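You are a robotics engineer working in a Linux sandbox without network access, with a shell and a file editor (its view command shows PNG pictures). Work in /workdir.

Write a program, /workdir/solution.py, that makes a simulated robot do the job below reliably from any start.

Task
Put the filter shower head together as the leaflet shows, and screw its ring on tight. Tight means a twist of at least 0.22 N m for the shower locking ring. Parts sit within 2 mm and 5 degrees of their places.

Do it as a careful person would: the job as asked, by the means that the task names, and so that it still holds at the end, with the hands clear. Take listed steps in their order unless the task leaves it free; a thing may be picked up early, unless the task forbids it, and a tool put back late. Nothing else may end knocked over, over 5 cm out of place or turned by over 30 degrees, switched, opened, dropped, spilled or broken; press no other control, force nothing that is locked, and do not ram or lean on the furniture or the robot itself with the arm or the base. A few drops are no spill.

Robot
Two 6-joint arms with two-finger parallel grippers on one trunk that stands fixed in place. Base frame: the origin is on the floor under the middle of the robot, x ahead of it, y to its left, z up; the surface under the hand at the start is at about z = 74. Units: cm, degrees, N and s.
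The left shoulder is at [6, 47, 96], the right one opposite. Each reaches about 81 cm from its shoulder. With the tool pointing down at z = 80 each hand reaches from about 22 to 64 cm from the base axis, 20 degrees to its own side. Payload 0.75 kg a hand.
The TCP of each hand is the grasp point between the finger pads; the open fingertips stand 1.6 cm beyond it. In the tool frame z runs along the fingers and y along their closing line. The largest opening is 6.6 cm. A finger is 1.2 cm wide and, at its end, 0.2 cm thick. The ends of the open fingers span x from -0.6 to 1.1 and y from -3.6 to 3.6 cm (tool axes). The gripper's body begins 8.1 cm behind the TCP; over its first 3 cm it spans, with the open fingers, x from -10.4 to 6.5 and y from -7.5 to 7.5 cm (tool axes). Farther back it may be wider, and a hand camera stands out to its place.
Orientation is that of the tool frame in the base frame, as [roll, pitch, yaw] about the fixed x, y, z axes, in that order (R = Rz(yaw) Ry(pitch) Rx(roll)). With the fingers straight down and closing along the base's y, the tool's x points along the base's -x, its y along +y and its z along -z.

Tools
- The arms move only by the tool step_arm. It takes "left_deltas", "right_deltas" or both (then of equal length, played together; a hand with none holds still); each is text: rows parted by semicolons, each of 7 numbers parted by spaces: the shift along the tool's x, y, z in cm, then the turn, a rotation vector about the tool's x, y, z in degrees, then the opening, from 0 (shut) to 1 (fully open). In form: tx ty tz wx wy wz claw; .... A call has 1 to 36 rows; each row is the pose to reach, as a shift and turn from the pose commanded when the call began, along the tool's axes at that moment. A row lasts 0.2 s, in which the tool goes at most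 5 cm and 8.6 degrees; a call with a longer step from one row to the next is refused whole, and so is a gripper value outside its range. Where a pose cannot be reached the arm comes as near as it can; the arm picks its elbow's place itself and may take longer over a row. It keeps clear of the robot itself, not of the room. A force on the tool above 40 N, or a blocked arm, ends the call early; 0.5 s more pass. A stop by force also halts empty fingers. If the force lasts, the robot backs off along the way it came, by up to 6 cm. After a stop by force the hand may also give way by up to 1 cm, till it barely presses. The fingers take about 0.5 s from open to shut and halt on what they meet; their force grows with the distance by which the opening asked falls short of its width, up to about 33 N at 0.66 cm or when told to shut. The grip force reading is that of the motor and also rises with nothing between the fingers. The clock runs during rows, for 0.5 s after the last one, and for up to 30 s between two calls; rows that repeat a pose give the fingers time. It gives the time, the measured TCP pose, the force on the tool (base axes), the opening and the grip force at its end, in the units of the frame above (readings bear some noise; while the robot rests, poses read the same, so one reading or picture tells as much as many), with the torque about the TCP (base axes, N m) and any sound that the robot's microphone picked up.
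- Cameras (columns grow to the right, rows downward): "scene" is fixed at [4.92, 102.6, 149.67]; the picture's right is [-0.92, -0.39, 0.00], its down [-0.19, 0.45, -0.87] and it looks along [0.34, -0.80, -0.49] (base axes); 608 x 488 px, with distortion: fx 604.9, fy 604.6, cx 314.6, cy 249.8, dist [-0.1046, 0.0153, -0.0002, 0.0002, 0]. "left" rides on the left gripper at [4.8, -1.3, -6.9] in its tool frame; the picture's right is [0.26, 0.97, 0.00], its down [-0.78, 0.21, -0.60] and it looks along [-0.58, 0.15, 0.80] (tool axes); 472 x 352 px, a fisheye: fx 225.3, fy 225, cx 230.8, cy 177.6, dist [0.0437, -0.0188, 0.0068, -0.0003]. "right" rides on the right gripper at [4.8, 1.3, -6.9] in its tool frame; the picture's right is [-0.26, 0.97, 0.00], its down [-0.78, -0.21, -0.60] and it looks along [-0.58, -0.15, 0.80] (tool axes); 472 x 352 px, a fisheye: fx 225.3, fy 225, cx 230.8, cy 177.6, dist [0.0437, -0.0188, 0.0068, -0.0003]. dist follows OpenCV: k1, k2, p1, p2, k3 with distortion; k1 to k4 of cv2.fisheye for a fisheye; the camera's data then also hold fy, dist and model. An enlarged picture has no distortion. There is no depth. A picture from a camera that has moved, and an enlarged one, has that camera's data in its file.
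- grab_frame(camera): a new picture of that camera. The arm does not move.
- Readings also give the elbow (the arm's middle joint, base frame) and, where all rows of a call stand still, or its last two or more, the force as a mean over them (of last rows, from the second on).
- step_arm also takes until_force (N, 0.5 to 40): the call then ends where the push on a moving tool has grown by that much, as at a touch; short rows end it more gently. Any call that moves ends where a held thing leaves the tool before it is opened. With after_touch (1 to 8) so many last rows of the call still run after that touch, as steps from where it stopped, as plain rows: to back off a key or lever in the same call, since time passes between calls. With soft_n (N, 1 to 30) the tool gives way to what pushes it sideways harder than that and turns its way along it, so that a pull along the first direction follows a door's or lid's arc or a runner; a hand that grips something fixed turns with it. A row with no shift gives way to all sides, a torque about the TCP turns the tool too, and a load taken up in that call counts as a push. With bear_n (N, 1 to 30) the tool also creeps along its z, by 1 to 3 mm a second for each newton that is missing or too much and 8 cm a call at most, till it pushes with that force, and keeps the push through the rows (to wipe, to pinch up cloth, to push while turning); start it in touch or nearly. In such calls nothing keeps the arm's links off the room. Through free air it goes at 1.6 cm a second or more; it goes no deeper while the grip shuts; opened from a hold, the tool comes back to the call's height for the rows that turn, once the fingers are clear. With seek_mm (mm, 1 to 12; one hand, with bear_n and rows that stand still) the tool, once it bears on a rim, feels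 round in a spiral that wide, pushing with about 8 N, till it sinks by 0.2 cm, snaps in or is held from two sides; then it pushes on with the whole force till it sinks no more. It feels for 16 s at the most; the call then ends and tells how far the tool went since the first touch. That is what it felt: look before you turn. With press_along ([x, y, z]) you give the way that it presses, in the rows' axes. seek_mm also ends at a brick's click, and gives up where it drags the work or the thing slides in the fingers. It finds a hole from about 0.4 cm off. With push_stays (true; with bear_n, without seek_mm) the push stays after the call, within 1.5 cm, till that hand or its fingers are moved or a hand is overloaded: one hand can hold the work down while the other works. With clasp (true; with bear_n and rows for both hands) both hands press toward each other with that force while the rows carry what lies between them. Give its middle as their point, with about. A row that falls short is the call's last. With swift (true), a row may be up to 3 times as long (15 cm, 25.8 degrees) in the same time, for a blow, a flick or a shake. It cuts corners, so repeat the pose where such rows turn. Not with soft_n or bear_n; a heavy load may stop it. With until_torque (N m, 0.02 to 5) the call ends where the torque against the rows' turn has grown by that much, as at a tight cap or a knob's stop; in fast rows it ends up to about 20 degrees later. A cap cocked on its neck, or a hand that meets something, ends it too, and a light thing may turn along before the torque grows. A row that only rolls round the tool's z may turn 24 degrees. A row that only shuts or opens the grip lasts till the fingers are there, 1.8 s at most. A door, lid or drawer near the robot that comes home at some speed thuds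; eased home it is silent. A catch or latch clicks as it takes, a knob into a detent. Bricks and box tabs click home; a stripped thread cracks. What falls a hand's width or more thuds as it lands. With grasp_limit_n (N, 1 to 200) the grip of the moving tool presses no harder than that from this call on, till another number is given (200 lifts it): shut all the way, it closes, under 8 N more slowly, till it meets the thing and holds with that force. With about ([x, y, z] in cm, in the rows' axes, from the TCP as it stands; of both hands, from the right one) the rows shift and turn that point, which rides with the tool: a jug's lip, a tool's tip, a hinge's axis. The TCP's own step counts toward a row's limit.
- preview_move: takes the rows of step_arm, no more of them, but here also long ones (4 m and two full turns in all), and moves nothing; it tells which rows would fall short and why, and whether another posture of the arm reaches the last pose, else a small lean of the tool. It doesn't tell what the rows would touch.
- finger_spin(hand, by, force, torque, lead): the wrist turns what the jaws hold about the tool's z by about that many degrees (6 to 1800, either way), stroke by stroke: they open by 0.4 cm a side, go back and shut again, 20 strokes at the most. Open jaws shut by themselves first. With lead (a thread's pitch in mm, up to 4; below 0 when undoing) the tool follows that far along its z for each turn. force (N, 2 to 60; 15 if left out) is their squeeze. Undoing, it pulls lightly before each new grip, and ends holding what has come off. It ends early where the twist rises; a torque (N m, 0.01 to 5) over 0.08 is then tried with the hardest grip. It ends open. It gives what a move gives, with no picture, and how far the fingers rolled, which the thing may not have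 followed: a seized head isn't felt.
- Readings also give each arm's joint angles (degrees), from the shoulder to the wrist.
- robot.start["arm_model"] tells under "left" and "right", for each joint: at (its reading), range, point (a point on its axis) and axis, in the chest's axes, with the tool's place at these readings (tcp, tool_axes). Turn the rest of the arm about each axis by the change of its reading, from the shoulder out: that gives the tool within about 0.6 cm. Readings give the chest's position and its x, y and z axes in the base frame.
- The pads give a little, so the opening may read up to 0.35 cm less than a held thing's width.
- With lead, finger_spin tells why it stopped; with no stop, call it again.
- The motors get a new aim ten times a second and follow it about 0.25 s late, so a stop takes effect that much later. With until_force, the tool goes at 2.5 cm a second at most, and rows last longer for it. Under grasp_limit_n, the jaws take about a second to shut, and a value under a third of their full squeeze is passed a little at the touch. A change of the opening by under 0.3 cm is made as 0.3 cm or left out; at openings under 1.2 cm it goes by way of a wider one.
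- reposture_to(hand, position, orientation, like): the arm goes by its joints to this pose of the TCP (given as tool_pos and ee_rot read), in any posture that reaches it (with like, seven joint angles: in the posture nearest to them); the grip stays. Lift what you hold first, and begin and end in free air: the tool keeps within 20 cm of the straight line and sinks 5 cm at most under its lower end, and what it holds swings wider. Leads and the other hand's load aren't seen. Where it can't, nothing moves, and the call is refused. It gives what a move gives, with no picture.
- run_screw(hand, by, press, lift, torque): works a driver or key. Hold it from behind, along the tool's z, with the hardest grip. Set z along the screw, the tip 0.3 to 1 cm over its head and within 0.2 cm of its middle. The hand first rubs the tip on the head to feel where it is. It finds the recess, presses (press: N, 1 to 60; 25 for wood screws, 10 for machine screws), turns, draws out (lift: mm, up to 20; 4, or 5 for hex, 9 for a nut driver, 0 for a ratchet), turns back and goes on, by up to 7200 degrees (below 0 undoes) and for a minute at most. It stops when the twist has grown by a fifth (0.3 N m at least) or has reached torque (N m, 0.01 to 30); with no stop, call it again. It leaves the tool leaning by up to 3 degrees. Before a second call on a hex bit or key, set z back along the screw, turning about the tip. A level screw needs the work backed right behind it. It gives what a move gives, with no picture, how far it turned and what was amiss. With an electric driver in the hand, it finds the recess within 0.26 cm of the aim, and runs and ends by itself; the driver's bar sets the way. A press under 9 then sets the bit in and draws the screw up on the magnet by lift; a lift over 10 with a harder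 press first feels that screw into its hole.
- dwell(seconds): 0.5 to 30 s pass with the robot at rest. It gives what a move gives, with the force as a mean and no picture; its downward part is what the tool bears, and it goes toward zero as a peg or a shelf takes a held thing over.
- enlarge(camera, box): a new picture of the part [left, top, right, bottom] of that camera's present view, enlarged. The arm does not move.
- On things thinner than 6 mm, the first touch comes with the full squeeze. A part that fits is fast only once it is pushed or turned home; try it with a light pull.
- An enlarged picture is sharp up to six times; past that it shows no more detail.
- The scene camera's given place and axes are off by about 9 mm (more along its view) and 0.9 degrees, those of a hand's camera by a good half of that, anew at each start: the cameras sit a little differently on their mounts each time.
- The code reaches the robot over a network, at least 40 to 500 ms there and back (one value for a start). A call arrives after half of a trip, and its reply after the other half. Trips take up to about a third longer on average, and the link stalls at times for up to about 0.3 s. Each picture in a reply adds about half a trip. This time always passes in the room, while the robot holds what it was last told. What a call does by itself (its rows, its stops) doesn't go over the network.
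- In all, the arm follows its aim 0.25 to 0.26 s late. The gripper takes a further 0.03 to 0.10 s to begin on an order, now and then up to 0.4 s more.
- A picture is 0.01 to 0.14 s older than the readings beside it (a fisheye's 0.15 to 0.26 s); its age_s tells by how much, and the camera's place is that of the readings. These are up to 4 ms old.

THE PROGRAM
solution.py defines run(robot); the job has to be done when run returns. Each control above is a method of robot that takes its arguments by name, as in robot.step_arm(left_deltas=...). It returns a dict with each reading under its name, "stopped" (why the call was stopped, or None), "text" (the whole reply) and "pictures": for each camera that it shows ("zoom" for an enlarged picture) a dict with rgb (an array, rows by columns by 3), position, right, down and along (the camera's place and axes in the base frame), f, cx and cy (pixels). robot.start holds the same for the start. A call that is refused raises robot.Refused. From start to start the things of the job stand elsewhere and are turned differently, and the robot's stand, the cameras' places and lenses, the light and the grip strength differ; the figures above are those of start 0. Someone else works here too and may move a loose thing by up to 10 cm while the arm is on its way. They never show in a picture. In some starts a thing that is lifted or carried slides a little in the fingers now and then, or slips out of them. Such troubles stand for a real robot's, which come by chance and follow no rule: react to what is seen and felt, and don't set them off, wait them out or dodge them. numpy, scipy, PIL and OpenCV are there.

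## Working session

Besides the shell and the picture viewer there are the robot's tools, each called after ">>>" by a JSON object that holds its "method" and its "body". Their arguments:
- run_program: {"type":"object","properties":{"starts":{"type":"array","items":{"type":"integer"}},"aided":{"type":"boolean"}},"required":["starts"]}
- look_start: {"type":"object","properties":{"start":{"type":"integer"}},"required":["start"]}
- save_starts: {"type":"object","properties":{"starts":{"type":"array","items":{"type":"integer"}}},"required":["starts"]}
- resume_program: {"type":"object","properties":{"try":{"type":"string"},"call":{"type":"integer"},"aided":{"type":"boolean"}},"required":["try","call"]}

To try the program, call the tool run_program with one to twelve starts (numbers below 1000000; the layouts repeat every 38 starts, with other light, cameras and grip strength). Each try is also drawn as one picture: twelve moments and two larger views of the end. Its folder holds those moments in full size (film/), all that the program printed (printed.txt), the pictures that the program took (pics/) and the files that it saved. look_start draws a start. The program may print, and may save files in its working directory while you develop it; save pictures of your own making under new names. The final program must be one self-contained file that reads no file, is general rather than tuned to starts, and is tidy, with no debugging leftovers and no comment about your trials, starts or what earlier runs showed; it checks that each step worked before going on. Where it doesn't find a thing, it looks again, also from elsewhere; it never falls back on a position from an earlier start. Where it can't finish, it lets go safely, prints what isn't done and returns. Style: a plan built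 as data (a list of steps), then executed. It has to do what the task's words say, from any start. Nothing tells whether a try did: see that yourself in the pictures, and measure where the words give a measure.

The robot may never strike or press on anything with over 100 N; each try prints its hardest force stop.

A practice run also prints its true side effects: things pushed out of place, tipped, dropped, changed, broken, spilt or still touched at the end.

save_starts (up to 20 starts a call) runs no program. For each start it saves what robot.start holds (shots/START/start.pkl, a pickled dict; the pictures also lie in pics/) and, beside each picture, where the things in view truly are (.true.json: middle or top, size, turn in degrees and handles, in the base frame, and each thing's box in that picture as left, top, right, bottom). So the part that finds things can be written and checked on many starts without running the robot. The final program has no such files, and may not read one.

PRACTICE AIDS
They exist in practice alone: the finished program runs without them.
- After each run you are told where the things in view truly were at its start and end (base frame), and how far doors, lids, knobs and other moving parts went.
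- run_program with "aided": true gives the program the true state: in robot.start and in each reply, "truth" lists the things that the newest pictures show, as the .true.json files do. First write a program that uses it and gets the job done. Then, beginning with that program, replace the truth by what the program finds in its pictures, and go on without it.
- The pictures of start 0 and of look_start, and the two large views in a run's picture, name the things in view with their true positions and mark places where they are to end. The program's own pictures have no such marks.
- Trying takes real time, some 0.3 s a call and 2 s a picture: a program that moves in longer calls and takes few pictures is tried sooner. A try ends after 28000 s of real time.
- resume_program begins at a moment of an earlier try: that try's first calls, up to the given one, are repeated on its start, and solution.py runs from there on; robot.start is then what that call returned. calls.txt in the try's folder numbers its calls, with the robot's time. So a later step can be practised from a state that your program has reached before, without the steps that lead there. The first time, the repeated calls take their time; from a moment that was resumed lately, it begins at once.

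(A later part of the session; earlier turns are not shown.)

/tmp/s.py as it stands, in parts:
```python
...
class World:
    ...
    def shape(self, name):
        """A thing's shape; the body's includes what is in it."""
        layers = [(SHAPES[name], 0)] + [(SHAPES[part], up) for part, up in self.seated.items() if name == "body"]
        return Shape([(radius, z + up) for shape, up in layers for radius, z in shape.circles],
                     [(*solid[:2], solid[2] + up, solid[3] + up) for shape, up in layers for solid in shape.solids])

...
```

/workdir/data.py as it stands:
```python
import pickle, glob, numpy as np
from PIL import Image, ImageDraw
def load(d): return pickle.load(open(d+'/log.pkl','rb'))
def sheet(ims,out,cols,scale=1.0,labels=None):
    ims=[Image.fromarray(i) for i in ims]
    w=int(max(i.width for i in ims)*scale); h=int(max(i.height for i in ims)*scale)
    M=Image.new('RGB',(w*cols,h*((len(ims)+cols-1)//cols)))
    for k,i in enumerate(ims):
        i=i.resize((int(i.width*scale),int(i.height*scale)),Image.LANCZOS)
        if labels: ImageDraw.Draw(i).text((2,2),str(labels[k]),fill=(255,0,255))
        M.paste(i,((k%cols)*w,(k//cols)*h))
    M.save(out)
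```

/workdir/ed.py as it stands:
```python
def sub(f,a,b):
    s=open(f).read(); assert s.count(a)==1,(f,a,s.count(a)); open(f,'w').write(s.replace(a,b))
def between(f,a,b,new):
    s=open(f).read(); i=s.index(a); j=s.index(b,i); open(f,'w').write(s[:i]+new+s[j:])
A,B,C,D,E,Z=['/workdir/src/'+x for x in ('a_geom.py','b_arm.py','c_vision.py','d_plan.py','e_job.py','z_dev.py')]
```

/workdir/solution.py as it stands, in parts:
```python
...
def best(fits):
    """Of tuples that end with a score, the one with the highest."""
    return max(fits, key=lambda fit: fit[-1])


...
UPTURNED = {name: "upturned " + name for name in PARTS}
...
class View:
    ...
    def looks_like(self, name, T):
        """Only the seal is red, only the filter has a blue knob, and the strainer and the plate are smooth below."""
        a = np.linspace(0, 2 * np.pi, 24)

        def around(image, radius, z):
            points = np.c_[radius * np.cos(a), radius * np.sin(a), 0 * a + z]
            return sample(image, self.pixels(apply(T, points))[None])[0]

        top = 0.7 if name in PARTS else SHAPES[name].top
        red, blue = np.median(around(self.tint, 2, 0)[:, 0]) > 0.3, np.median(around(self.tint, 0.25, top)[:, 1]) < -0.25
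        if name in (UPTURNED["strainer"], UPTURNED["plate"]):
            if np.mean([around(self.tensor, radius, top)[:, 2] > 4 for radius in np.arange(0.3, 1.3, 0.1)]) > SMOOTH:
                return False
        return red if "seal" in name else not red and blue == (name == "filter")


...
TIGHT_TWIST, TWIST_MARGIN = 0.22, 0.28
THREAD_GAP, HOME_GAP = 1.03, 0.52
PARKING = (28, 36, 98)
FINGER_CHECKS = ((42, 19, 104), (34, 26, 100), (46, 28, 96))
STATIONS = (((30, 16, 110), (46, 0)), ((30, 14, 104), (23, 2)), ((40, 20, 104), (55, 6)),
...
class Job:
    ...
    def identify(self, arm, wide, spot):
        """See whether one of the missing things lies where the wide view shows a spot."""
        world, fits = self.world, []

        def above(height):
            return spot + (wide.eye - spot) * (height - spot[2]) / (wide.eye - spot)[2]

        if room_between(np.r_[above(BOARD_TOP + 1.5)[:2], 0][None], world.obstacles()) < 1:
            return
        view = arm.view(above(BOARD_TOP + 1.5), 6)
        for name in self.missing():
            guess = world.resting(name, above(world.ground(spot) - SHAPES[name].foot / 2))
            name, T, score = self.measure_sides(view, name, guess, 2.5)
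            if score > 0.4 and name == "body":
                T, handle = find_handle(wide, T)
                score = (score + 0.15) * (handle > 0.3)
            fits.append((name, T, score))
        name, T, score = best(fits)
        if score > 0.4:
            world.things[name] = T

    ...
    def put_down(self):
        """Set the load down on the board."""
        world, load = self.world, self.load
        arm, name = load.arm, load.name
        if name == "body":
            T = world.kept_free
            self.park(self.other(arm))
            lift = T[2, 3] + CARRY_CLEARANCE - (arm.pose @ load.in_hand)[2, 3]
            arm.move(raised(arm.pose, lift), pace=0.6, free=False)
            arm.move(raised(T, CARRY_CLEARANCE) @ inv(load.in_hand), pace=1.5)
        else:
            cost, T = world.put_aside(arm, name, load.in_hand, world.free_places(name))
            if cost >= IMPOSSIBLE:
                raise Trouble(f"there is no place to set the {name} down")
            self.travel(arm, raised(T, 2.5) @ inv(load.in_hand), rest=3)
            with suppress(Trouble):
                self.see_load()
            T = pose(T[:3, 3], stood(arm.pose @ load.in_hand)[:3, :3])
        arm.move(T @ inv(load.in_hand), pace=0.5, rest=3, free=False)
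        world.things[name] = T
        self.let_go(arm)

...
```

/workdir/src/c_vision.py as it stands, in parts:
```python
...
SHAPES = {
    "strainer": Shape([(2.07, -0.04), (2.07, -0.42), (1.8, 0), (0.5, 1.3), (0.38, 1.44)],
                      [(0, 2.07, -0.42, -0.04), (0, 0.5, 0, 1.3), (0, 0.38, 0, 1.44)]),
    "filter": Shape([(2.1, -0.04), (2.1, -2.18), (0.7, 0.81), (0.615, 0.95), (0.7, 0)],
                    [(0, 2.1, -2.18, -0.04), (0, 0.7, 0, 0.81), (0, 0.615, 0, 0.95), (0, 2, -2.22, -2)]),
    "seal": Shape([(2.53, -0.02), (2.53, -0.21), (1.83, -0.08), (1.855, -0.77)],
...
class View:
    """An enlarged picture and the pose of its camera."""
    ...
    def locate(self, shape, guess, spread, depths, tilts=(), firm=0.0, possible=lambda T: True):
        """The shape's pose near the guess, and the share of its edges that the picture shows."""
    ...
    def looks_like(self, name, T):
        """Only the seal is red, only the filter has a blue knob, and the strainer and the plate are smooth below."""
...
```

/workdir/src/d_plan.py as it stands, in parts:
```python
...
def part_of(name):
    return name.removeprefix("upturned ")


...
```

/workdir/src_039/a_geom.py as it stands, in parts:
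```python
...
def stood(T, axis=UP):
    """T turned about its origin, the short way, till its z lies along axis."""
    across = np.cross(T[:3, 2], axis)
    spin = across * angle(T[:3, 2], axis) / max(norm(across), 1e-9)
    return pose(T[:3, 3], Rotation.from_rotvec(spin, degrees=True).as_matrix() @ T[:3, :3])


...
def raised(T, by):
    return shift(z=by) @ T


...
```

```bash
cd /workdir && cat xs13.py; echo ------; cat t52.py; echo ------; cat t44.py; ls runs | tail -8; grep -n "fit upturned\|FOUND\|TROUBLE" runs/043_start33/trace.txt | awk '$0 ~ /FOUND|TROUBLE/ || $6>0.38' | head -70
```

```text
def _drop(job, name):
    w = job.world; up = UPTURNED[name]
    w.fallen = set(); job.take_part(up); arm = job.load.arm
    T = arm.pose @ job.load.in_hand; mid = pose(T[:3, 3])
    R = Rotation.from_rotvec(arm.pose[:3, 1] * 24, degrees=True).as_matrix()
    T = raised(mid @ pose(axes=R) @ inv(mid) @ T, -2.0)
    arm.move(T @ inv(job.load.in_hand), pace=0.6, rest=3)
    w.things[up] = T; job.let_go(arm); arm.view(T[:3, 3], 6); told(job.robot)
def _forget(job):
    job.world.fallen = set(PARTS); job.world.things.clear()
PLAN[:] = [('drop ' + n, _drop, n) for n in ('strainer', 'plate', 'filter')] + [('forget', _forget), PLAN[1], ('end', lambda job: job.clear_hands())]
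_find = Job.find_things
TRIES = 1
Job.give_up = lambda job: None
------
from dev import *
import sys
V={}
for d in ['runs/042_start33','runs/041_start97','runs/040_start97']:
    st,log=load(d)
    for j,kind,k in notes(d):
        if kind!='fit': continue
        if k['name'].startswith('upturned') and k['q']>0.4: V.setdefault(k['name'],[]).append((view_of(log,k),k['T']))
        if d.endswith('040_start97') and j in (40,45,72,92,101,173,322,350) and k['name']=='ring':
            v=view_of(log,k); T,s=v.locate(SHAPES['upturned ring'],pose((41,2.8,75.2)),2.5,range(-2,3),(15,30)); V['upturned ring'].append((v,T))
def raw(v,T,r,z,solids):
    p,a=v.outline(Shape([(r,z)],solids),T)
    if len(p)<8: return 0,0
    fr=sample(v.free,v.pixels(p)[None])[0]>0
    if fr.sum()<8: return 0,0
    n,way,w=v.nearest_edges(p[fr],a[fr],2); return w.sum(),len(w)
pickle.dump({n:[(v.__dict__,T) for v,T in x] for n,x in V.items()},open('views_up.pkl','wb'))
for name,vs in V.items():
    sh=SHAPES[name]; shrunk=[(i+0.12*(i>0),o-0.12,b,t-0.1) for i,o,b,t in sh.solids if t-0.1>b]
    if 'filter' in name: shrunk=[(0.75,1.95,0,2.1)]
    rs=np.arange(0.3,3.05,0.025) if 'filter' in name else np.arange(1.4,3.05,0.015); zs=np.arange(-0.1,sh.top+0.25,0.04 if sh.top<1 else 0.07)
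    M=np.zeros((len(zs),len(rs)))
    for i,z in enumerate(zs):
        for jj,r in enumerate(rs):
            s=np.sum([raw(v,T,r,z,shrunk) for v,T in vs[:6]],axis=0); M[i,jj]=s[0]/max(s[1],60)
    from scipy.ndimage import maximum_filter
    pk=np.argwhere((M==maximum_filter(M,5))&(M>0.3)); print(name,len(vs),sh.circles); print('   ',[(round(float(rs[j]),3),round(float(zs[i]),2),round(float(M[i,j]),2)) for i,j in sorted(pk,key=lambda p:-M[tuple(p)])[:10]])
------
from dev import *
import sys
ims=[];lab=[]
for a in sys.argv[1:]:
    d,ps=a.split(':'); d='runs/'+d; st,log=load(d); N=notes(d)
    for i in map(int,ps.split(',')):
        im=log[i][2]['pictures']['zoom']['rgb'].copy(); l=d[5:]+' '+str(i)
        for k,c in zip([k for j,kind,k in N if kind=='fit' and k['pic']==i],[(255,0,255),(0,255,0),(255,255,0)]*9):
            v=view_of(log,k); pts,_=v.outline(Shape(*k['shape']),k['T'],48); l+=' %s %.2f'%(k['name'],k['q'])
            for u in v.pixels(pts): cv2.circle(im,(int(u[0]*16),int(u[1]*16)),14,c,-1,cv2.LINE_AA,4)
        for k in [k for j,kind,k in N if kind=='spots' and k['pic']==i]:
            v=view_of(log,k)
            for n,s in enumerate(k['spots']): u=v.pixels(s); cv2.putText(im,str(n),(int(u[0])-4,int(u[1])+4),0,.45,(255,0,255),1)
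        ims.append(im); lab.append(l)
        print(d,i,[(t['name'].split()[-1],t['centre'],t['tilt'],t['yaw']) for t in log[i][2].get('truth',[]) if 'body' in t['name']])
n=len(ims); cols=3 if n<=6 else 4 if n<=16 else 5
sheet(ims,'pics/m.png',cols,min(1,3.2/cols),lab)
039_start33
039_start34
040_start108
040_start33
040_start97
041_start97
042_start33
043_start33
3:  1  395.0    fit upturned strainer 0.73 [ 35.23 -12.7   75.48] [-31.5 -12.9] moved [ 0.14 -0.2   0.04]
6:  3  399.1    fit upturned strainer 0.76 [ 35.3  -12.58  75.63] [-0.3 -0.3] moved [0.07 0.12 0.16]
21: 15  422.3    fit upturned plate 0.63 [40.94 11.12 76.27] [0.4 0.2] moved [ 0.14  0.05 -0.03]
24: 17  424.9    fit upturned plate 0.62 [40.93 11.12 76.29] [0.  0.2] moved [-0.01 -0.01  0.02]
39: 29  447.1    fit upturned filter 0.85 [ 51.86 -13.98  74.98] [ 0.1 -0.2] moved [ 0.25 -0.18  0.03]
42: 31  449.5    fit upturned filter 0.82 [ 51.9  -13.99  75.  ] [ 0.2 -0.3] moved [ 0.04 -0.01  0.02]
56: 43  468.6    fit upturned strainer 0.64 [ 43.25 -13.01  76.05] [-27.8  -3.7] moved [-1.05 -0.67  0.61]
58: 43  468.6    fit upturned filter 0.46 [ 44.47 -12.8   73.96] [-28.7  -4.1] moved [ 0.67 -0.32 -0.99]
60: 43  468.6    fit upturned seal 0.78 [ 44.33 -12.38  73.98] [0.  0.1] moved [ 0.13 -0.   -0.02]
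62: 43  468.6    fit upturned plate 0.54 [ 44.09 -12.44  74.04] [2.9 2.5] moved [-0.14 -0.07 -1.06]
64: 43  468.6    fit upturned ring 0.25 [ 43.52 -12.63  73.48] [-0.7  5. ] moved [-0.35 -0.16 -0.52]
68: 44  468.6    fit upturned strainer 0.43 [37.53 -2.   78.29] [4.5 4.1] moved [-0.88 -1.41  1.65]
70: 44  468.6    fit upturned filter 0.42 [37.24 -2.44 78.  ] [-1.8 -0.3] moved [-0.79 -1.42  1.85]
72: 44  468.6    fit upturned plate 0.39 [38.16 -2.43 76.38] [ 2.7 27.1] moved [-0.19 -1.76  0.08]
74: 44  468.6    fit upturned ring 0.49 [38.2  -1.37 76.13] [-0.9 -0.6] moved [ 0.12 -0.41  0.93]
79: 45  468.6    fit upturned strainer 0.64 [44.45  3.84 78.11] [-0.1  0.1] moved [-2.17 -2.03  1.47]
81: 45  468.6    fit upturned filter 0.5 [44.74  4.13 75.89] [0.  0.1] moved [-1.3  -1.16 -0.26]
83: 45  468.6    fit upturned plate 0.35 [44.41  4.28 77.67] [  0.7 -10.2] moved [-2.11 -1.5   1.37]
85: 45  468.6    fit upturned ring 0.42 [45.15  4.57 75.45] [ 0.7 -0.2] moved [-0.97 -0.8   0.25]
87: 46  468.6    fit upturned filter 0.21 [ 55.05 -12.15  74.64] [-3.6 -1. ] moved [ 2.73  1.84 -0.31]
89: 46  468.6    fit upturned plate 0.26 [ 53.1  -13.19  76.71] [21.6 17.6] moved [0.18 0.71 1.61]
91: 46  468.6    fit upturned ring 0.15 [ 55.89 -12.53  73.78] [-0.2  0.8] moved [ 3.47  1.45 -0.22]
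93: 47  468.6    fit upturned filter 0.29 [40.11 10.34 75.76] [ 21.  -19.2] moved [-1.07 -0.78 -0.39]
95: 47  468.6    fit upturned plate 0.52 [41.2  10.93 76.28] [ 21.5 -16. ] moved [-0.37 -0.79 -0.02]
97: 47  468.6    fit upturned ring 0.3 [40.29 11.02 75.23] [ 22.8 -17.5] moved [-0.96 -0.21  0.03]
99: 48  468.6    fit upturned filter 0.21 [ 35.2  -13.37  74.68] [ 5.2 29.8] moved [-0.33 -1.14 -0.27]
101: 48  468.6    fit upturned ring 0.17 [ 36.52 -10.45  74.2 ] [-0.5 -2. ] moved [0.94 1.76 0.2 ]
103: 49  468.6    fit upturned filter 0.07 [46.99 51.09 75.15] [ 19.8 -22.7] moved [-0.82  1.18  0.2 ]
105: 49  468.6    fit upturned ring 0.05 [48.12 49.37 73.43] [0.1 0.1] moved [ 0.22 -0.78 -0.57]
107: 50  468.6    fit upturned filter 0.19 [ 54.06 -10.14  74.92] [26.1  3.4] moved [ 1.48 -0.41 -0.03]
109: 50  468.6    fit upturned ring 0.09 [ 51.93 -10.04  74.33] [-0.5  0.1] moved [-0.75 -0.34  0.33]
111: 51  468.6    fit upturned filter 0.0 [21.09  0.28 75.45] [0. 0.] moved [-2.41 -3.03  0.5 ]
113: 51  468.6    fit upturned ring 0.0 [21.1   0.35 74.53] [0. 0.] moved [-2.41 -3.02  0.53]
115: 52  468.6    fit upturned filter 0.0 [20.36  9.73 74.98] [0. 0.] moved [-2.39 -3.1   0.03]
117: 52  468.6    fit upturned ring 0.0 [20.36  9.83 74.06] [0. 0.] moved [-2.4  -3.1   0.06]
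120: 55  489.8    fit upturned filter 0.31 [ 34.36 -11.87  74.54] [18.9 25.4] moved [-0.67 -0.55 -0.41]
122: 55  489.8    fit upturned ring 0.23 [ 34.31 -11.29  74.1 ] [-1.9  0.2] moved [-0.76  0.13  0.1 ]
124: 56  489.8    fit upturned filter 0.45 [66.33 21.15 74.02] [ 0.5 -0.5] moved [ 3.24 -1.86 -0.93]
126: 56  489.8    fit upturned ring 0.25 [59.8  23.18 75.78] [29.9  2.2] moved [-3.43  0.16  1.78]
128: 57  489.8    fit upturned ring 0.09 [42.1  39.96 73.11] [-2.   1.5] moved [ 1.06  0.66 -1.  ]
130: 58  489.8    fit upturned ring 0.08 [28.19 32.18 74.82] [ 0.2 -1.3] moved [-2.47  2.07  0.18]
132: 59  489.8    fit upturned ring 0.21 [63.11 -9.95 73.97] [21.2 23.1] moved [ 2.4  -0.04 -0.03]
134: 60  489.8    fit upturned ring 0.19 [61.49 17.31 73.66] [31.2  0.7] moved [-1.74  1.07 -0.34]
136: 61  489.8    fit upturned ring 0.0 [20.1  -8.14 76.19] [0. 0.] moved [-2.39 -1.5   2.19]
139: 64  500.4    fit upturned ring 0.16 [ 36.26 -10.32  74.96] [-1.1  0.2] moved [0.45 0.14 0.96]
141: 65  500.4    fit upturned ring 0.14 [63.19 -5.4  74.82] [0.6 1.2] moved [-0.55  0.03  0.82]
144: 68  505.0    fit upturned ring 0.14 [53.51 43.03 74.04] [ 27. -15.] moved [ 0.1  -2.65  0.04]
146: 69  505.0    fit upturned ring 0.19 [ 34.46 -12.77  73.2 ] [ 8.5 11.5] moved [-0.84 -1.34 -0.8 ]
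148: 70  505.0    fit upturned ring 0.06 [37.06 39.3  73.85] [ 3.1 -2.3] moved [ 0.51 -0.84 -0.15]
150: 71  505.0    fit upturned ring 0.28 [67.08 20.73 73.67] [  8.8 -10.5] moved [ 4.12  2.47 -0.33]
152: 72  505.0    fit upturned ring 0.13 [48.81 44.86 74.06] [-0.1 -4.7] moved [-0.82 -1.57  0.06]
154: 73  505.0    fit upturned ring 0.09 [42.23 42.02 74.65] [ 1.2 -1.8] moved [1.4  1.37 0.65]
156: 74  505.0    fit upturned ring 0.08 [42.25 41.72 74.67] [ 0.1 -2.3] moved [-1.35 -2.44  0.67]
158: 75  505.0    fit upturned ring 0.08 [54.53 49.25 75.97] [-13.5  11.3] moved [-0.64 -0.7   1.97]
161: 78  515.3    fit upturned ring 0.0 [ 32.8  -14.96  75.06] [0. 0.] moved [-2.47 -2.78  1.06]
163: 79  515.3    fit upturned ring 0.02 [32.5  27.72 75.96] [ 0.3 -3.5] moved [ 2.49 -1.28  1.58]
165: 80  515.3    fit upturned ring 0.0 [31.41 27.35 75.4 ] [0. 0.] moved [0.89 3.08 0.84]
167: 81  515.3    fit upturned ring 0.11 [33.78 41.94 73.17] [-0.7  4.5] moved [-2.24 -3.01 -0.83]
170: 84  521.4    fit upturned ring 0.41 [ 42.86 -11.52  72.82] [ 0.1 -2.4] moved [-0.46 -0.54 -1.18]
```

```bash
cd /workdir && cat > t53.py <<'E'
from dev import *
d='runs/043_start33'; st,log=load(d); ims=[];lab=[]
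for i in (1,3,15,29,43,44,45,47,48,55,56,84):
    im=log[i][2]['pictures']['zoom']['rgb']; ims.append(cv2.resize(im,(400,400*im.shape[0]//im.shape[1]))); lab.append(str(i))
sheet(ims,'pics/m.png',4,1,lab)
E
python3 t53.py
```

```text
(no output)
```

View /workdir/pics/m.png

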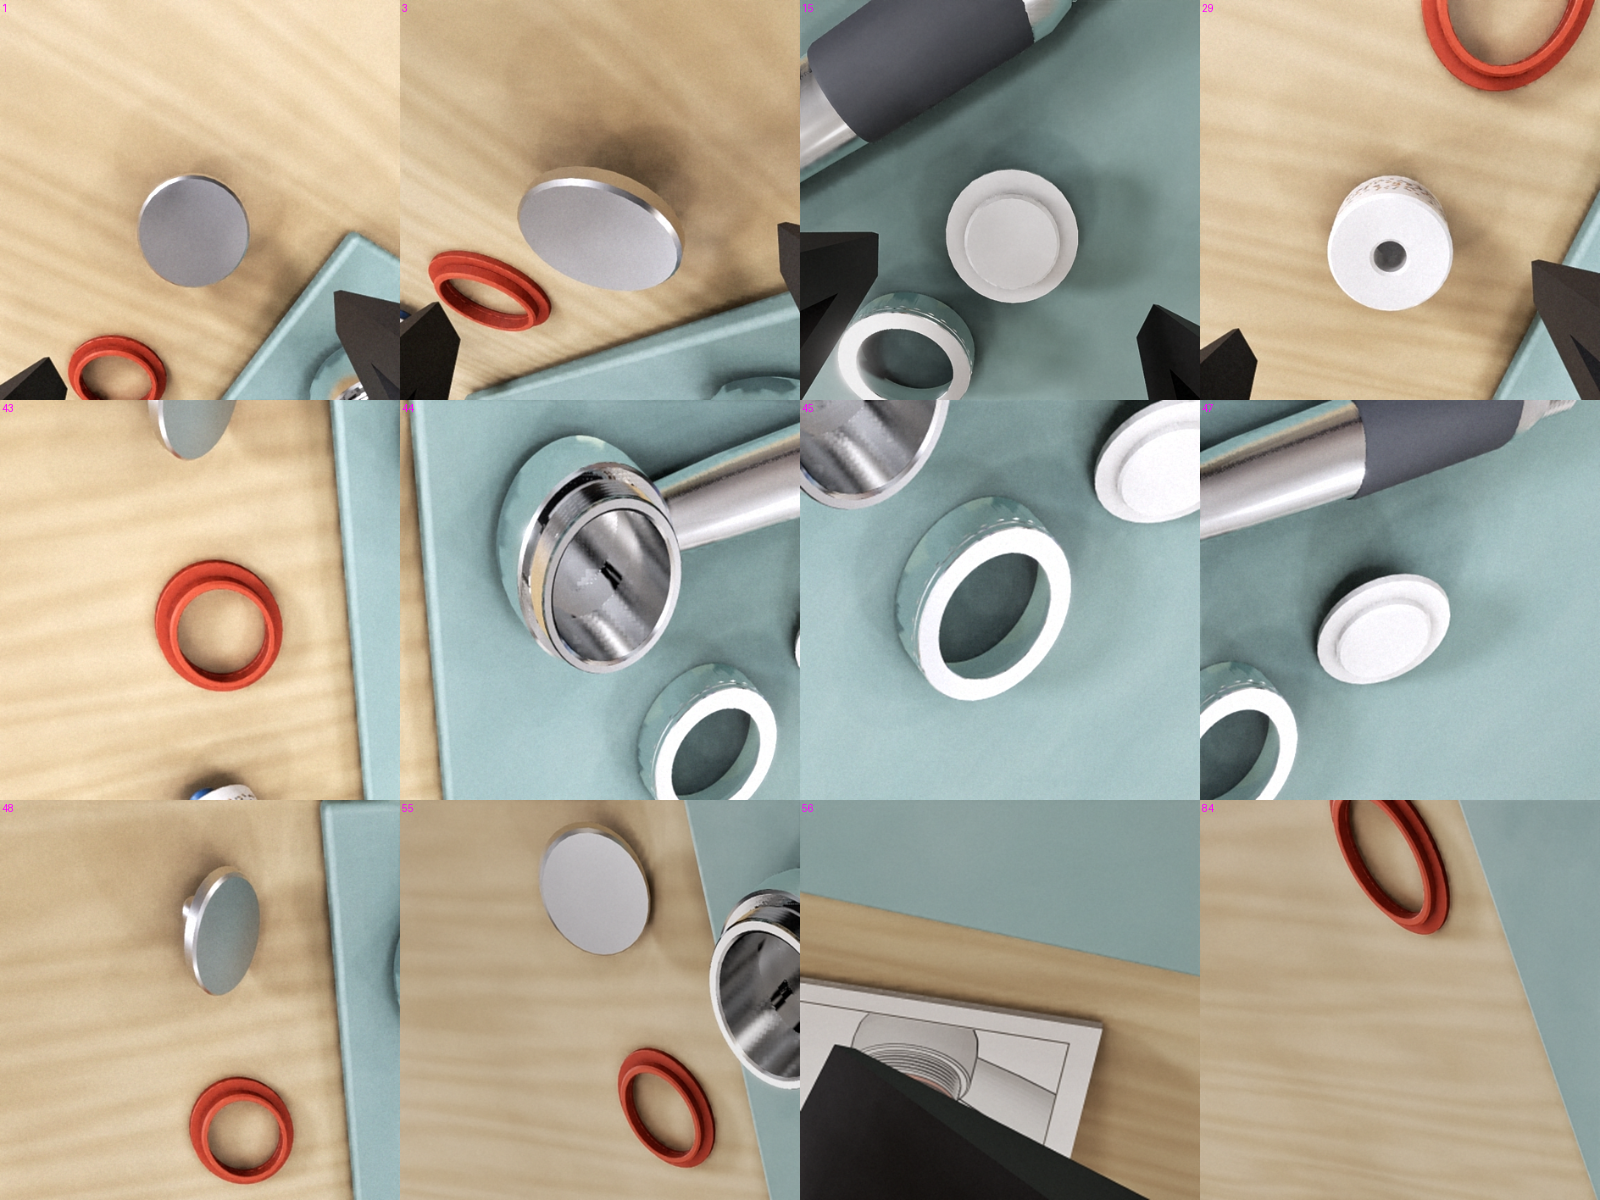

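```bash
cd /workdir && grep -n "fit .*ring\|FOUND\|TROUBLE" runs/041_start97/trace.txt | head -24; cat > t54.py <<'E'
from dev import *
V=pickle.load(open('views_up.pkl','rb'))
for name,vs in V.items():
    out=[]
    for d,T in vs[:10]:
        v=View.__new__(View); v.__dict__.update(d)
        a,s=v.locate(SHAPES[name],stood(T),2.5,range(-2,3),(15,30))
        p=part_of(name); g=raised(stood(T),SHAPES[name].middle-SHAPES[p].middle)
        b,t=v.locate(SHAPES[p],g,2.5,range(-2,3),(15,30))
        out.append('%.2f%s/%.2f%s'%(s,'' if v.looks_like(name,a) else 'x',t,'' if v.looks_like(p,b) else 'x'))
    print(name,out)
E
python3 t54.py
```

```text
2:  2   48.1    fit ring 0.09 [ 67.88 -20.19  76.77] [ 1.7 -0.7] moved [-1.89  0.83  0.81]
3:  2   48.1    fit upturned ring 0.15 [ 66.64 -20.05  74.69] [17.4 -1.6] moved [-3.12  0.97  0.69]
4:  3   48.1    fit ring 0.13 [64.15 43.71 76.4 ] [-0.6  0.9] moved [ 0.66 -1.4   0.44]
5:  3   48.1    fit upturned ring 0.12 [63.28 43.3  74.71] [-2.6  0. ] moved [-0.2  -1.81  0.71]
6:  4   48.1    fit ring 0.15 [ 66.49 -14.82  76.17] [31.  -0.5] moved [-3.53  2.17  0.21]
7:  4   48.1    fit upturned ring 0.28 [ 65.65 -14.73  75.32] [31.  -2.5] moved [-4.37  2.26  1.32]
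8:  5   48.1    fit ring 0.05 [ 38.64 -20.73  76.97] [-0.7  0.1] moved [2.06 2.55 1.01]
9:  5   48.1    fit upturned ring 0.05 [ 39.05 -20.76  74.04] [ 2.3 -0.5] moved [2.47 2.52 0.04]
11:  8   55.7    fit ring 0.06 [33.21 31.11 75.13] [ 1.  -1.3] moved [-2.37 -2.47 -0.83]
12:  8   55.7    fit upturned ring 0.06 [33.12 31.16 73.09] [ 3.5 -1.1] moved [-2.45 -2.42 -0.91]
13:  9   55.7    fit ring 0.02 [50.35 45.51 76.84] [3.1 0.7] moved [-2.82  1.87  0.88]
14:  9   55.7    fit upturned ring 0.03 [55.88 45.23 74.38] [-1.3  0.3] moved [2.71 1.58 0.38]
15: 10   55.7    fit ring 0.04 [39.47 36.69 77.31] [ 3.7 -1.5] moved [0.63 0.84 1.35]
16: 10   55.7    fit upturned ring 0.03 [39.72 38.16 74.2 ] [-0.8 -0.6] moved [0.88 2.31 0.2 ]
17: 11   55.7    fit ring 0.14 [28.42 26.21 74.84] [31.2 -0.2] moved [ 0.89  1.68 -1.12]
18: 11   55.7    fit upturned ring 0.13 [28.21 25.6  72.9 ] [-9.3  2.6] moved [ 0.68  1.07 -1.1 ]
20: 14   62.7    fit ring 0.19 [ 67.09 -17.66  75.87] [30.3 -1.3] moved [-3.17  1.86 -0.09]
21: 14   62.7    fit upturned ring 0.27 [ 65.27 -17.    75.05] [32.  -2.1] moved [-4.99  2.51  1.05]
22: 15   62.7    fit ring 0.03 [ 38.93 -24.48  76.22] [0.7 1.3] moved [0.11 2.58 0.26]
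23: 15   62.7    fit upturned ring 0.04 [ 39.26 -25.93  73.57] [-1.3 -0.5] moved [ 0.44  1.13 -0.43]
24: 16   62.7    fit ring 0.31 [57.25 23.89 76.05] [-2.3 -1.6] moved [ 2.29  2.7  -1.11]
25: 16   62.7    fit upturned ring 0.26 [55.31 22.67 75.64] [10.8  1.5] moved [0.35 1.48 0.44]
27: 19   68.9    fit ring 0.15 [ 71.59 -21.31  77.74] [-23.3 -20.3] moved [ 2.34 -2.1   1.78]
28: 19   68.9    fit upturned ring 0.11 [ 66.27 -17.63  73.6 ] [17.7  1.1] moved [-2.98  1.58 -0.4 ]
upturned strainer ['0.47x/0.34', '0.27x/0.18', '0.81/0.33', '0.70/0.30', '0.73/0.30']
upturned seal ['0.45/0.31', '0.33/0.27', '0.72/0.52', '0.81/0.67', '0.79/0.57']
upturned plate ['0.34x/0.25', '0.28/0.23', '0.59/0.43', '0.63/0.50', '0.64/0.50']
upturned filter ['0.41/0.29x', '0.21/0.19x', '0.78/0.34x', '0.83/0.45x', '0.83/0.40x']
upturned ring ['0.54/0.38', '0.67/0.48', '0.58/0.38', '0.62/0.41', '0.59/0.34', '0.57/0.41', '0.57/0.37', '0.61/0.40', '0.71/0.41', '0.62/0.41']
```

```bash
cd /workdir && python3 - <<'E'
from ed import *
sub(E,'''            fits.append((name, T, score))
        name, T, score = best(fits)''','''            fits.append((name, T, score - UPTURNED_DOUBT * (name in UPTURNED.values())))
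        name, T, score = best(fits)''')
sub(E,'''THREAD_GAP, HOME_GAP = 1.03, 0.52
''','''THREAD_GAP, HOME_GAP = 1.03, 0.52
UPTURNED_DOUBT = 0.1
''')
sub(C,'''        red, blue = np.median(around(self.tint, 2, 0)[:, 0]) > 0.3, np.median(around(self.tint, 0.25, top)[:, 1]) < -0.25
''','''        red = np.median(around(self.tint, 2, 0)[:, 0]) > 0.3
        blue = np.median(around(self.tint, 0.25, top)[:, 1]) < -0.25
''')
sub(E,'''        """Set the load down on the board."""''','''        """Set the load down: the body at the place that is kept free for it, a part at any free one."""''')
E
cat src/[a-y]_*.py > solution.py; awk 'length>120' solution.py; python3 -c "import solution"; grep -n -i "truth\|development" solution.py; diff <(cat src_039/[a-y]_*.py) solution.py | head -400
```

```text
165c165
<     def strain(self, T):
---
>     def strain(self, T, roll=80):
168c168
<         low, high = (-90, -40, 36, -80, 12, -165), (90, 68, 150, 80, 122, 165)
---
>         low, high = (-90, -40, 36, -roll, 12, -165), (90, 68, 150, roll, 122, 165)
245c245,247
<         miss, push = self.move(target, rest=3, **options), 0
---
>         back = UP if target[2, 2] < -0.3 else -target[:3, 2]
>         axes = stood(pose(), back)[:3, :3]
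>         miss, push = self.move(target, rest=3, **options) @ axes, 0
248c250
<             rise = -miss @ wrist[:3, 2] / wrist[2, 2]
---
>             rise = -(axes @ miss) @ wrist[:3, 2] / (back @ wrist[:3, 2])
255c257
<                 self.move(stood(wrist, unit(target[:3, 3] + rise * UP - wrist[:3, 3])) @ shift(z=HAND))
---
>                 self.move(stood(wrist, unit(target[:3, 3] + rise * back - wrist[:3, 3])) @ shift(z=HAND))
258c260
<             miss = target[:3, 3] - self.pose[:3, 3]
---
>             miss = (target[:3, 3] - self.pose[:3, 3]) @ axes
329a332,339
>     @property
>     def middle(self):
>         return (self.foot + self.top) / 2
> 
>     def upturned(self, circles):
>         """The shape upside down, with the edges that show best then."""
>         return Shape(circles, [(inner, outer, -top, -bottom) for inner, outer, bottom, top in self.solids])
> 
347a358,367
> UNDERSIDES = {
>     "strainer": [(2.07, 0.42), (2.07, 0.04)],
>     "filter": [(2.1, 2.18), (2.1, 0.04), (0.55, 2.22)],
>     "seal": [(2.545, 0.14), (2.14, 0.68), (1.835, 0.75), (1.83, 0.08)],
>     "plate": [(2.555, 0.26), (1.82, 0.46), (1.7, 0.7)],
>     "ring": [(2.93, 1.93), (2.6, 1.91), (2.125, 0.27), (2.9, 0.04)],
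> }
> PARTS = tuple(UNDERSIDES)
> UPTURNED = {name: "upturned " + name for name in PARTS}
> SHAPES |= {UPTURNED[name]: SHAPES[name].upturned(UNDERSIDES[name]) for name in PARTS}
352a373
> SMOOTH = 0.1
514,515c535,536
<     def colours_fit(self, name, T):
<         """Only the seal is red, and only the filter has a blue knob."""
---
>     def looks_like(self, name, T):
>         """Only the seal is red, only the filter has a blue knob, and the strainer and the plate are smooth below."""
517,520c538,549
<         face, knob = (np.median(sample(self.tint, self.pixels(apply(T, points))[None])[0], axis=0)
<                       for points in (np.c_[r * np.cos(a), r * np.sin(a), 0 * a + z] for r, z in ((2, 0), (0.25, 0.7))))
<         red, blue = face[0] > 0.3, knob[1] < -0.25
<         return red if name == "seal" else not red and blue == (name == "filter")
---
> 
>         def around(image, radius, z):
>             points = np.c_[radius * np.cos(a), radius * np.sin(a), 0 * a + z]
>             return sample(image, self.pixels(apply(T, points))[None])[0]
> 
>         top = 0.7 if name in PARTS else SHAPES[name].top
>         red = np.median(around(self.tint, 2, 0)[:, 0]) > 0.3
>         blue = np.median(around(self.tint, 0.25, top)[:, 1]) < -0.25
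>         if name in (UPTURNED["strainer"], UPTURNED["plate"]):
>             if np.mean([around(self.tensor, radius, top)[:, 2] > 4 for radius in np.arange(0.3, 1.3, 0.1)]) > SMOOTH:
>                 return False
>         return red if "seal" in name else not red and blue == (name == "filter")
618c647
<     """Places where something round differs in colour from the board and the table, clearest first."""
---
>     """Places where something round stands out from the board and the table, clearest first."""
627c656,658
<     odd = np.minimum(norm(tint - green - share[..., None] * (wood - green), axis=2), 0.12) * seen
---
>     light = np.log(view.from_above(view.lab[..., 0], BOARD_TOP) + 16)
>     detail = np.minimum(0.4 * abs(light - cv2.GaussianBlur(light, (0, 0), 2)), 0.06)
>     odd = np.minimum(norm(tint - green - share[..., None] * (wood - green), axis=2) + detail, 0.12) * seen
650a682
> MEETING = (44, 0, 95)
672a705,709
>     "upturned strainer": Handling((0, 0, -0.4), 4.1, 5.8, 20),
>     "upturned filter": Handling((0, 0, 0.7), 4.2, 5.8, 20),
>     "upturned seal": Handling((0, 0, 0.25), 0.55, 2.2, 12, wall=2.1),
>     "upturned plate": Handling((0, 0, -0.4), 5.1, 6.6, 20),
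>     "upturned ring": Handling((0, 0, 0.65), 5.9, 6.6, 33, pad=0.15),
720a758,761
> def part_of(name):
>     return name.removeprefix("upturned ")
> 
> 
733a775
>         self.fallen = set()
745c787,796
<         return [name for name in SHAPES if name not in ("body", *self.seated)]
---
>         return [name for name in PARTS if name not in self.seated]
> 
>     def sides(self, name):
>         """The names under which a thing may be found: one that has fallen may lie upside down."""
>         part = part_of(name)
>         return [part, UPTURNED[part]] if part in PARTS and part in self.fallen else [name]
> 
>     def forget(self, name):
>         for side in self.sides(name):
>             self.things.pop(side, None)
865c916
<             if cost < IMPOSSIBLE:
---
>             if cost < IMPOSSIBLE and name in PARTS:
871a923,936
>     def choose_meeting(self, giver, taker, held, name, in_hand):
>         """How two hands meet for one to take a part from the other's far side: the giver's pose, the taker's spin."""
>         facing, options = stood(pose(MEETING), unit(SHOULDER[giver.side] - SHOULDER[taker.side])), []
>         for own, spin in product(range(0, 360, 15), range(0, 360, 30)):
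>             T = facing @ turn("z", own)
>             giving, taking = T @ inv(in_hand), grip_pose(name, T @ turn("x", 180), spin, 0)
>             ones, sizes = hand_balls(giving, HANDLING[held].width)
>             others, radii = hand_balls(taking, HANDLING[name].approach)
>             gap = (norm(ones[:, None] - others, axis=2) - radii - sizes[:, None]).min()
>             cost = 10 * excess(3 - gap) + sum(IMPOSSIBLE * arm.strain(T, roll=150) + norm(arm.solve(T)[3:]) / 100
>                                               for arm, T in ((giver, giving), (taker, taking)))
>             options.append((cost, giving, spin))
>         return cheapest(options)[1:]
> 
927a993,994
>         if name not in PARTS:
>             return False
978a1046
> UPTURNED_DOUBT = 0.1
1039c1107
<     def measure(self, view, name, guess, spread, depths=(-1, 0, 1)):
---
>     def measure(self, view, name, guess, spread, depths=None):
1041a1110
>         depths = depths or (range(-2, 3) if spread > 1.5 else range(-1, 2))
1056c1125,1131
<         return T, score * unhidden * view.colours_fit(name, T)
---
>         return T, score * unhidden * view.looks_like(name, T)
> 
>     def measure_sides(self, view, name, guess, *limits):
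>         """Like measure, for each way up that the thing may lie; gives its name that way first."""
>         guesses = {side: raised(guess, SHAPES[name].middle - SHAPES[side].middle) for side in self.world.sides(name)}
>         fits = [(side, *self.measure(view, side, T, *limits)) for side, T in guesses.items()]
>         return max(fits, key=lambda fit: fit[2] + 0.04 * (fit[0] == name))
1065c1140
<         T, score = self.measure(arm.view(guess[:3, 3], 3.4 + spread), name, guess, spread)
---
>         side, T, score = self.measure_sides(arm.view(guess[:3, 3], 3.4 + spread), name, guess, spread)
1068c1143,1145
<         world.things[name] = T
---
>         world.things[side] = T
>         if side != name:
>             raise self.lose(name, f"the {part_of(name)} lies the other way up")
1082c1159
<         return [name for name in SHAPES if name not in known]
---
>         return [name for name in (*PARTS, "body") if name not in map(part_of, known)]
1096c1173
<             T, score = self.measure(view, name, guess, 2.5)
---
>             name, T, score = self.measure_sides(view, name, guess, 2.5)
1100c1177
<             fits.append((name, T, score))
---
>             fits.append((name, T, score - UPTURNED_DOUBT * (name in UPTURNED.values())))
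1107a1185
>         guess = raised(cup, HANDLING[name].seat)
1110c1188
<             T, score = self.measure(arm.view(cup[:3, 3], 5), name, raised(cup, HANDLING[name].seat), 2, range(-4, 1))
---
>             side, T, score = self.measure_sides(arm.view(cup[:3, 3], 5), name, guess, 2, range(-4, 1))
1112,1113c1190,1192
<                 world.things[name] = T
<                 if world.check_seat(name):
---
>                 world.forget(name)
>                 world.things[side] = T
>                 if world.check_seat(side):
1177a1257,1279
>     def hand_over(self, name):
>         """Pass the load to the other hand, which takes it from its far side, as the thing of that name."""
>         giver, taker = self.load.arm, self.other(self.load.arm)
>         tool, spin = self.world.choose_meeting(giver, taker, self.load.name, name, self.load.in_hand)
>         self.travel(giver, tool, rest=3)
>         giver.move(tool, rest=3)
>         T = giver.pose @ self.load.in_hand @ turn("x", 180)
>         try:
>             for distance, spread in ((9, 3), (3.5, 1)):
>                 for _ in range(2):
>                     taker.move(backed(grip_pose(name, T, spin, 0), distance), rest=3, opening=FULL_OPENING)
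>                 view = taker.view(T[:3, 3], 3.4 + spread)
>                 T, score = view.locate(SHAPES[name], T, spread, range(-spread, spread + 1), (10, 20))
>                 if score < 0.42:
>                     raise Trouble(f"the {name} does not show in the other hand")
>             self.close_on(taker, name, grip_pose(name, T, spin, 0))
>             self.load = Load(taker, name, inv(taker.pose) @ T)
>         finally:
>             empty = self.other(self.load.arm)
>             self.loosen(empty)
>             empty.move(backed(empty.pose, 3), pace=0.8, rest=0, free=False)
>             empty.move(backed(empty.pose, 6), opening=FULL_OPENING)
> 
1211,1212c1313,1314
<     def let_go(self, arm):
<         """Open the fingers a little, but not so that they wedge in the cup, and rise."""
---
>     def loosen(self, arm):
>         """Open the fingers a little, but not so that they wedge in the cup."""
1216a1319,1321
> 
>     def let_go(self, arm):
>         self.loosen(arm)
1226c1331
<         """Set the load down on the board."""
---
>         """Set the load down: the body at the place that is kept free for it, a part at any free one."""
1284c1389
<         ring, score = view.locate(SHAPES["ring"], stood(guess), spread, (-1, 0, 1), (), 30)
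---
>         ring, score = view.locate(SHAPES["ring"], stood(guess), spread, range(-3, 4), (), 30)
1359a1465
>             self.world.fallen.update(missing)
1361a1468,1477
>     def turn_parts_up(self):
>         """Turn the parts that lie upside down over, by passing them from hand to hand."""
>         for name, upturned in UPTURNED.items():
>             if upturned in self.world.things:
>                 if self.load:
>                     self.put_down()
>                 self.take_part(upturned)
>             if self.load and self.load.name == upturned:
>                 self.hand_over(name)
> 
1445a1562
>                 self.world.fallen.add(part_of(self.load.name))
1465a1583
>     ("turn fallen parts right side up", Job.turn_parts_up),
```

>>> {"method": "run_program", "body": {"starts": [35,36,37]}}

```text
start 35: the program ran to its end; ended at 406 s after 253 calls; force stops 0; side effects: none; picture: runs/044_start35/film.png
truly, at the start (base frame, cm): hand shower body middle [37.6, 18.0, 77.5], turned -87.0 degrees; mesh strainer middle [27.1, 4.3, 76.1], turned -104.0 degrees; bead filter middle [50.2, 10.6, 76.8], turned -62.0 degrees; shower seal middle [51.5, 2.5, 75.6], turned -49.0 degrees; spray plate middle [54.0, -7.4, 76.1], turned 95.0 degrees; shower locking ring middle [39.3, -3.5, 76.2], turned -113.0 degrees; green work board middle [40.7, 6.8, 74.6], turned -89.0 degrees; boat funnel middle [39.5, 68.5, 76.2], turned -90.0 degrees; shower head leaflet middle [70.4, 6.3, 87.3], turned -92.0 degrees
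truly, at the end (base frame, cm): hand shower body middle [37.1, 3.8, 77.5], turned -130.0 degrees; mesh strainer middle [32.2, -2.0, 76.7], turned -116.0 degrees; bead filter middle [32.2, -2.0, 77.9], turned -74.0 degrees; shower seal middle [32.2, -2.0, 79.7], turned -59.0 degrees; spray plate middle [32.2, -2.0, 80.6], turned 127.0 degrees; shower locking ring middle [32.2, -2.0, 79.7], turned -76.0 degrees; green work board middle [40.7, 6.8, 74.6], turned -89.0 degrees; boat funnel middle [39.5, 68.5, 76.2], turned -90.0 degrees

start 36: the program ran to its end; ended at 396 s after 236 calls; force stops 0; side effects: none; picture: runs/044_start36/film.png
truly, at the start (base frame, cm): hand shower body middle [51.2, -3.9, 77.5], turned -109.0 degrees; mesh strainer middle [54.7, -16.0, 76.1], turned -66.0 degrees; bead filter middle [32.9, -3.8, 76.3], turned 93.0 degrees; shower seal middle [38.1, -24.9, 75.6], turned -131.0 degrees; spray plate middle [31.2, -14.3, 76.1], turned 58.0 degrees; shower locking ring middle [42.2, -17.2, 76.2], turned 141.0 degrees; green work board middle [48.0, -10.4, 74.6], turned -134.0 degrees
truly, at the end (base frame, cm): hand shower body middle [44.3, 0.8, 77.5], turned -122.0 degrees; bead filter middle [40.3, -5.6, 77.9], turned 63.0 degrees; shower seal middle [40.2, -5.6, 79.7], turned -118.0 degrees; spray plate middle [40.2, -5.6, 80.6], turned 54.0 degrees; shower locking ring middle [40.2, -5.6, 79.7], turned 152.0 degrees; green work board middle [48.0, -10.4, 74.6], turned -134.0 degrees

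start 37: the program ran to its end; ended at 612 s after 354 calls; force stops 0; side effects: none; picture: runs/044_start37/film.png
truly, at the start (base frame, cm): hand shower body middle [43.3, 18.9, 77.5], turned -65.0 degrees; mesh strainer middle [54.7, 12.2, 76.1], turned -165.0 degrees; bead filter middle [59.3, -6.7, 76.8], turned 153.0 degrees; shower seal middle [31.2, 10.9, 75.5], turned -50.0 degrees; spray plate middle [46.8, -12.1, 75.2], turned 13.0 degrees; shower locking ring middle [39.0, 4.5, 76.2], turned -90.0 degrees; green work board middle [45.5, 12.0, 74.6], turned -90.0 degrees
truly, at the end (base frame, cm): hand shower body middle [39.5, 4.0, 77.5], turned -99.0 degrees; mesh strainer middle [38.3, -3.5, 76.7], turned -179.0 degrees; shower seal middle [38.2, -3.6, 79.7], turned 16.0 degrees; spray plate middle [38.3, -3.6, 80.6], turned 23.0 degrees; shower locking ring middle [38.3, -3.5, 79.7], turned -109.0 degrees; green work board middle [45.5, 12.0, 74.6], turned -90.0 degrees
Could not put the locking ring on: the ring has caught on the way down
Could not screw the ring tight: the ring does not show on the body
```

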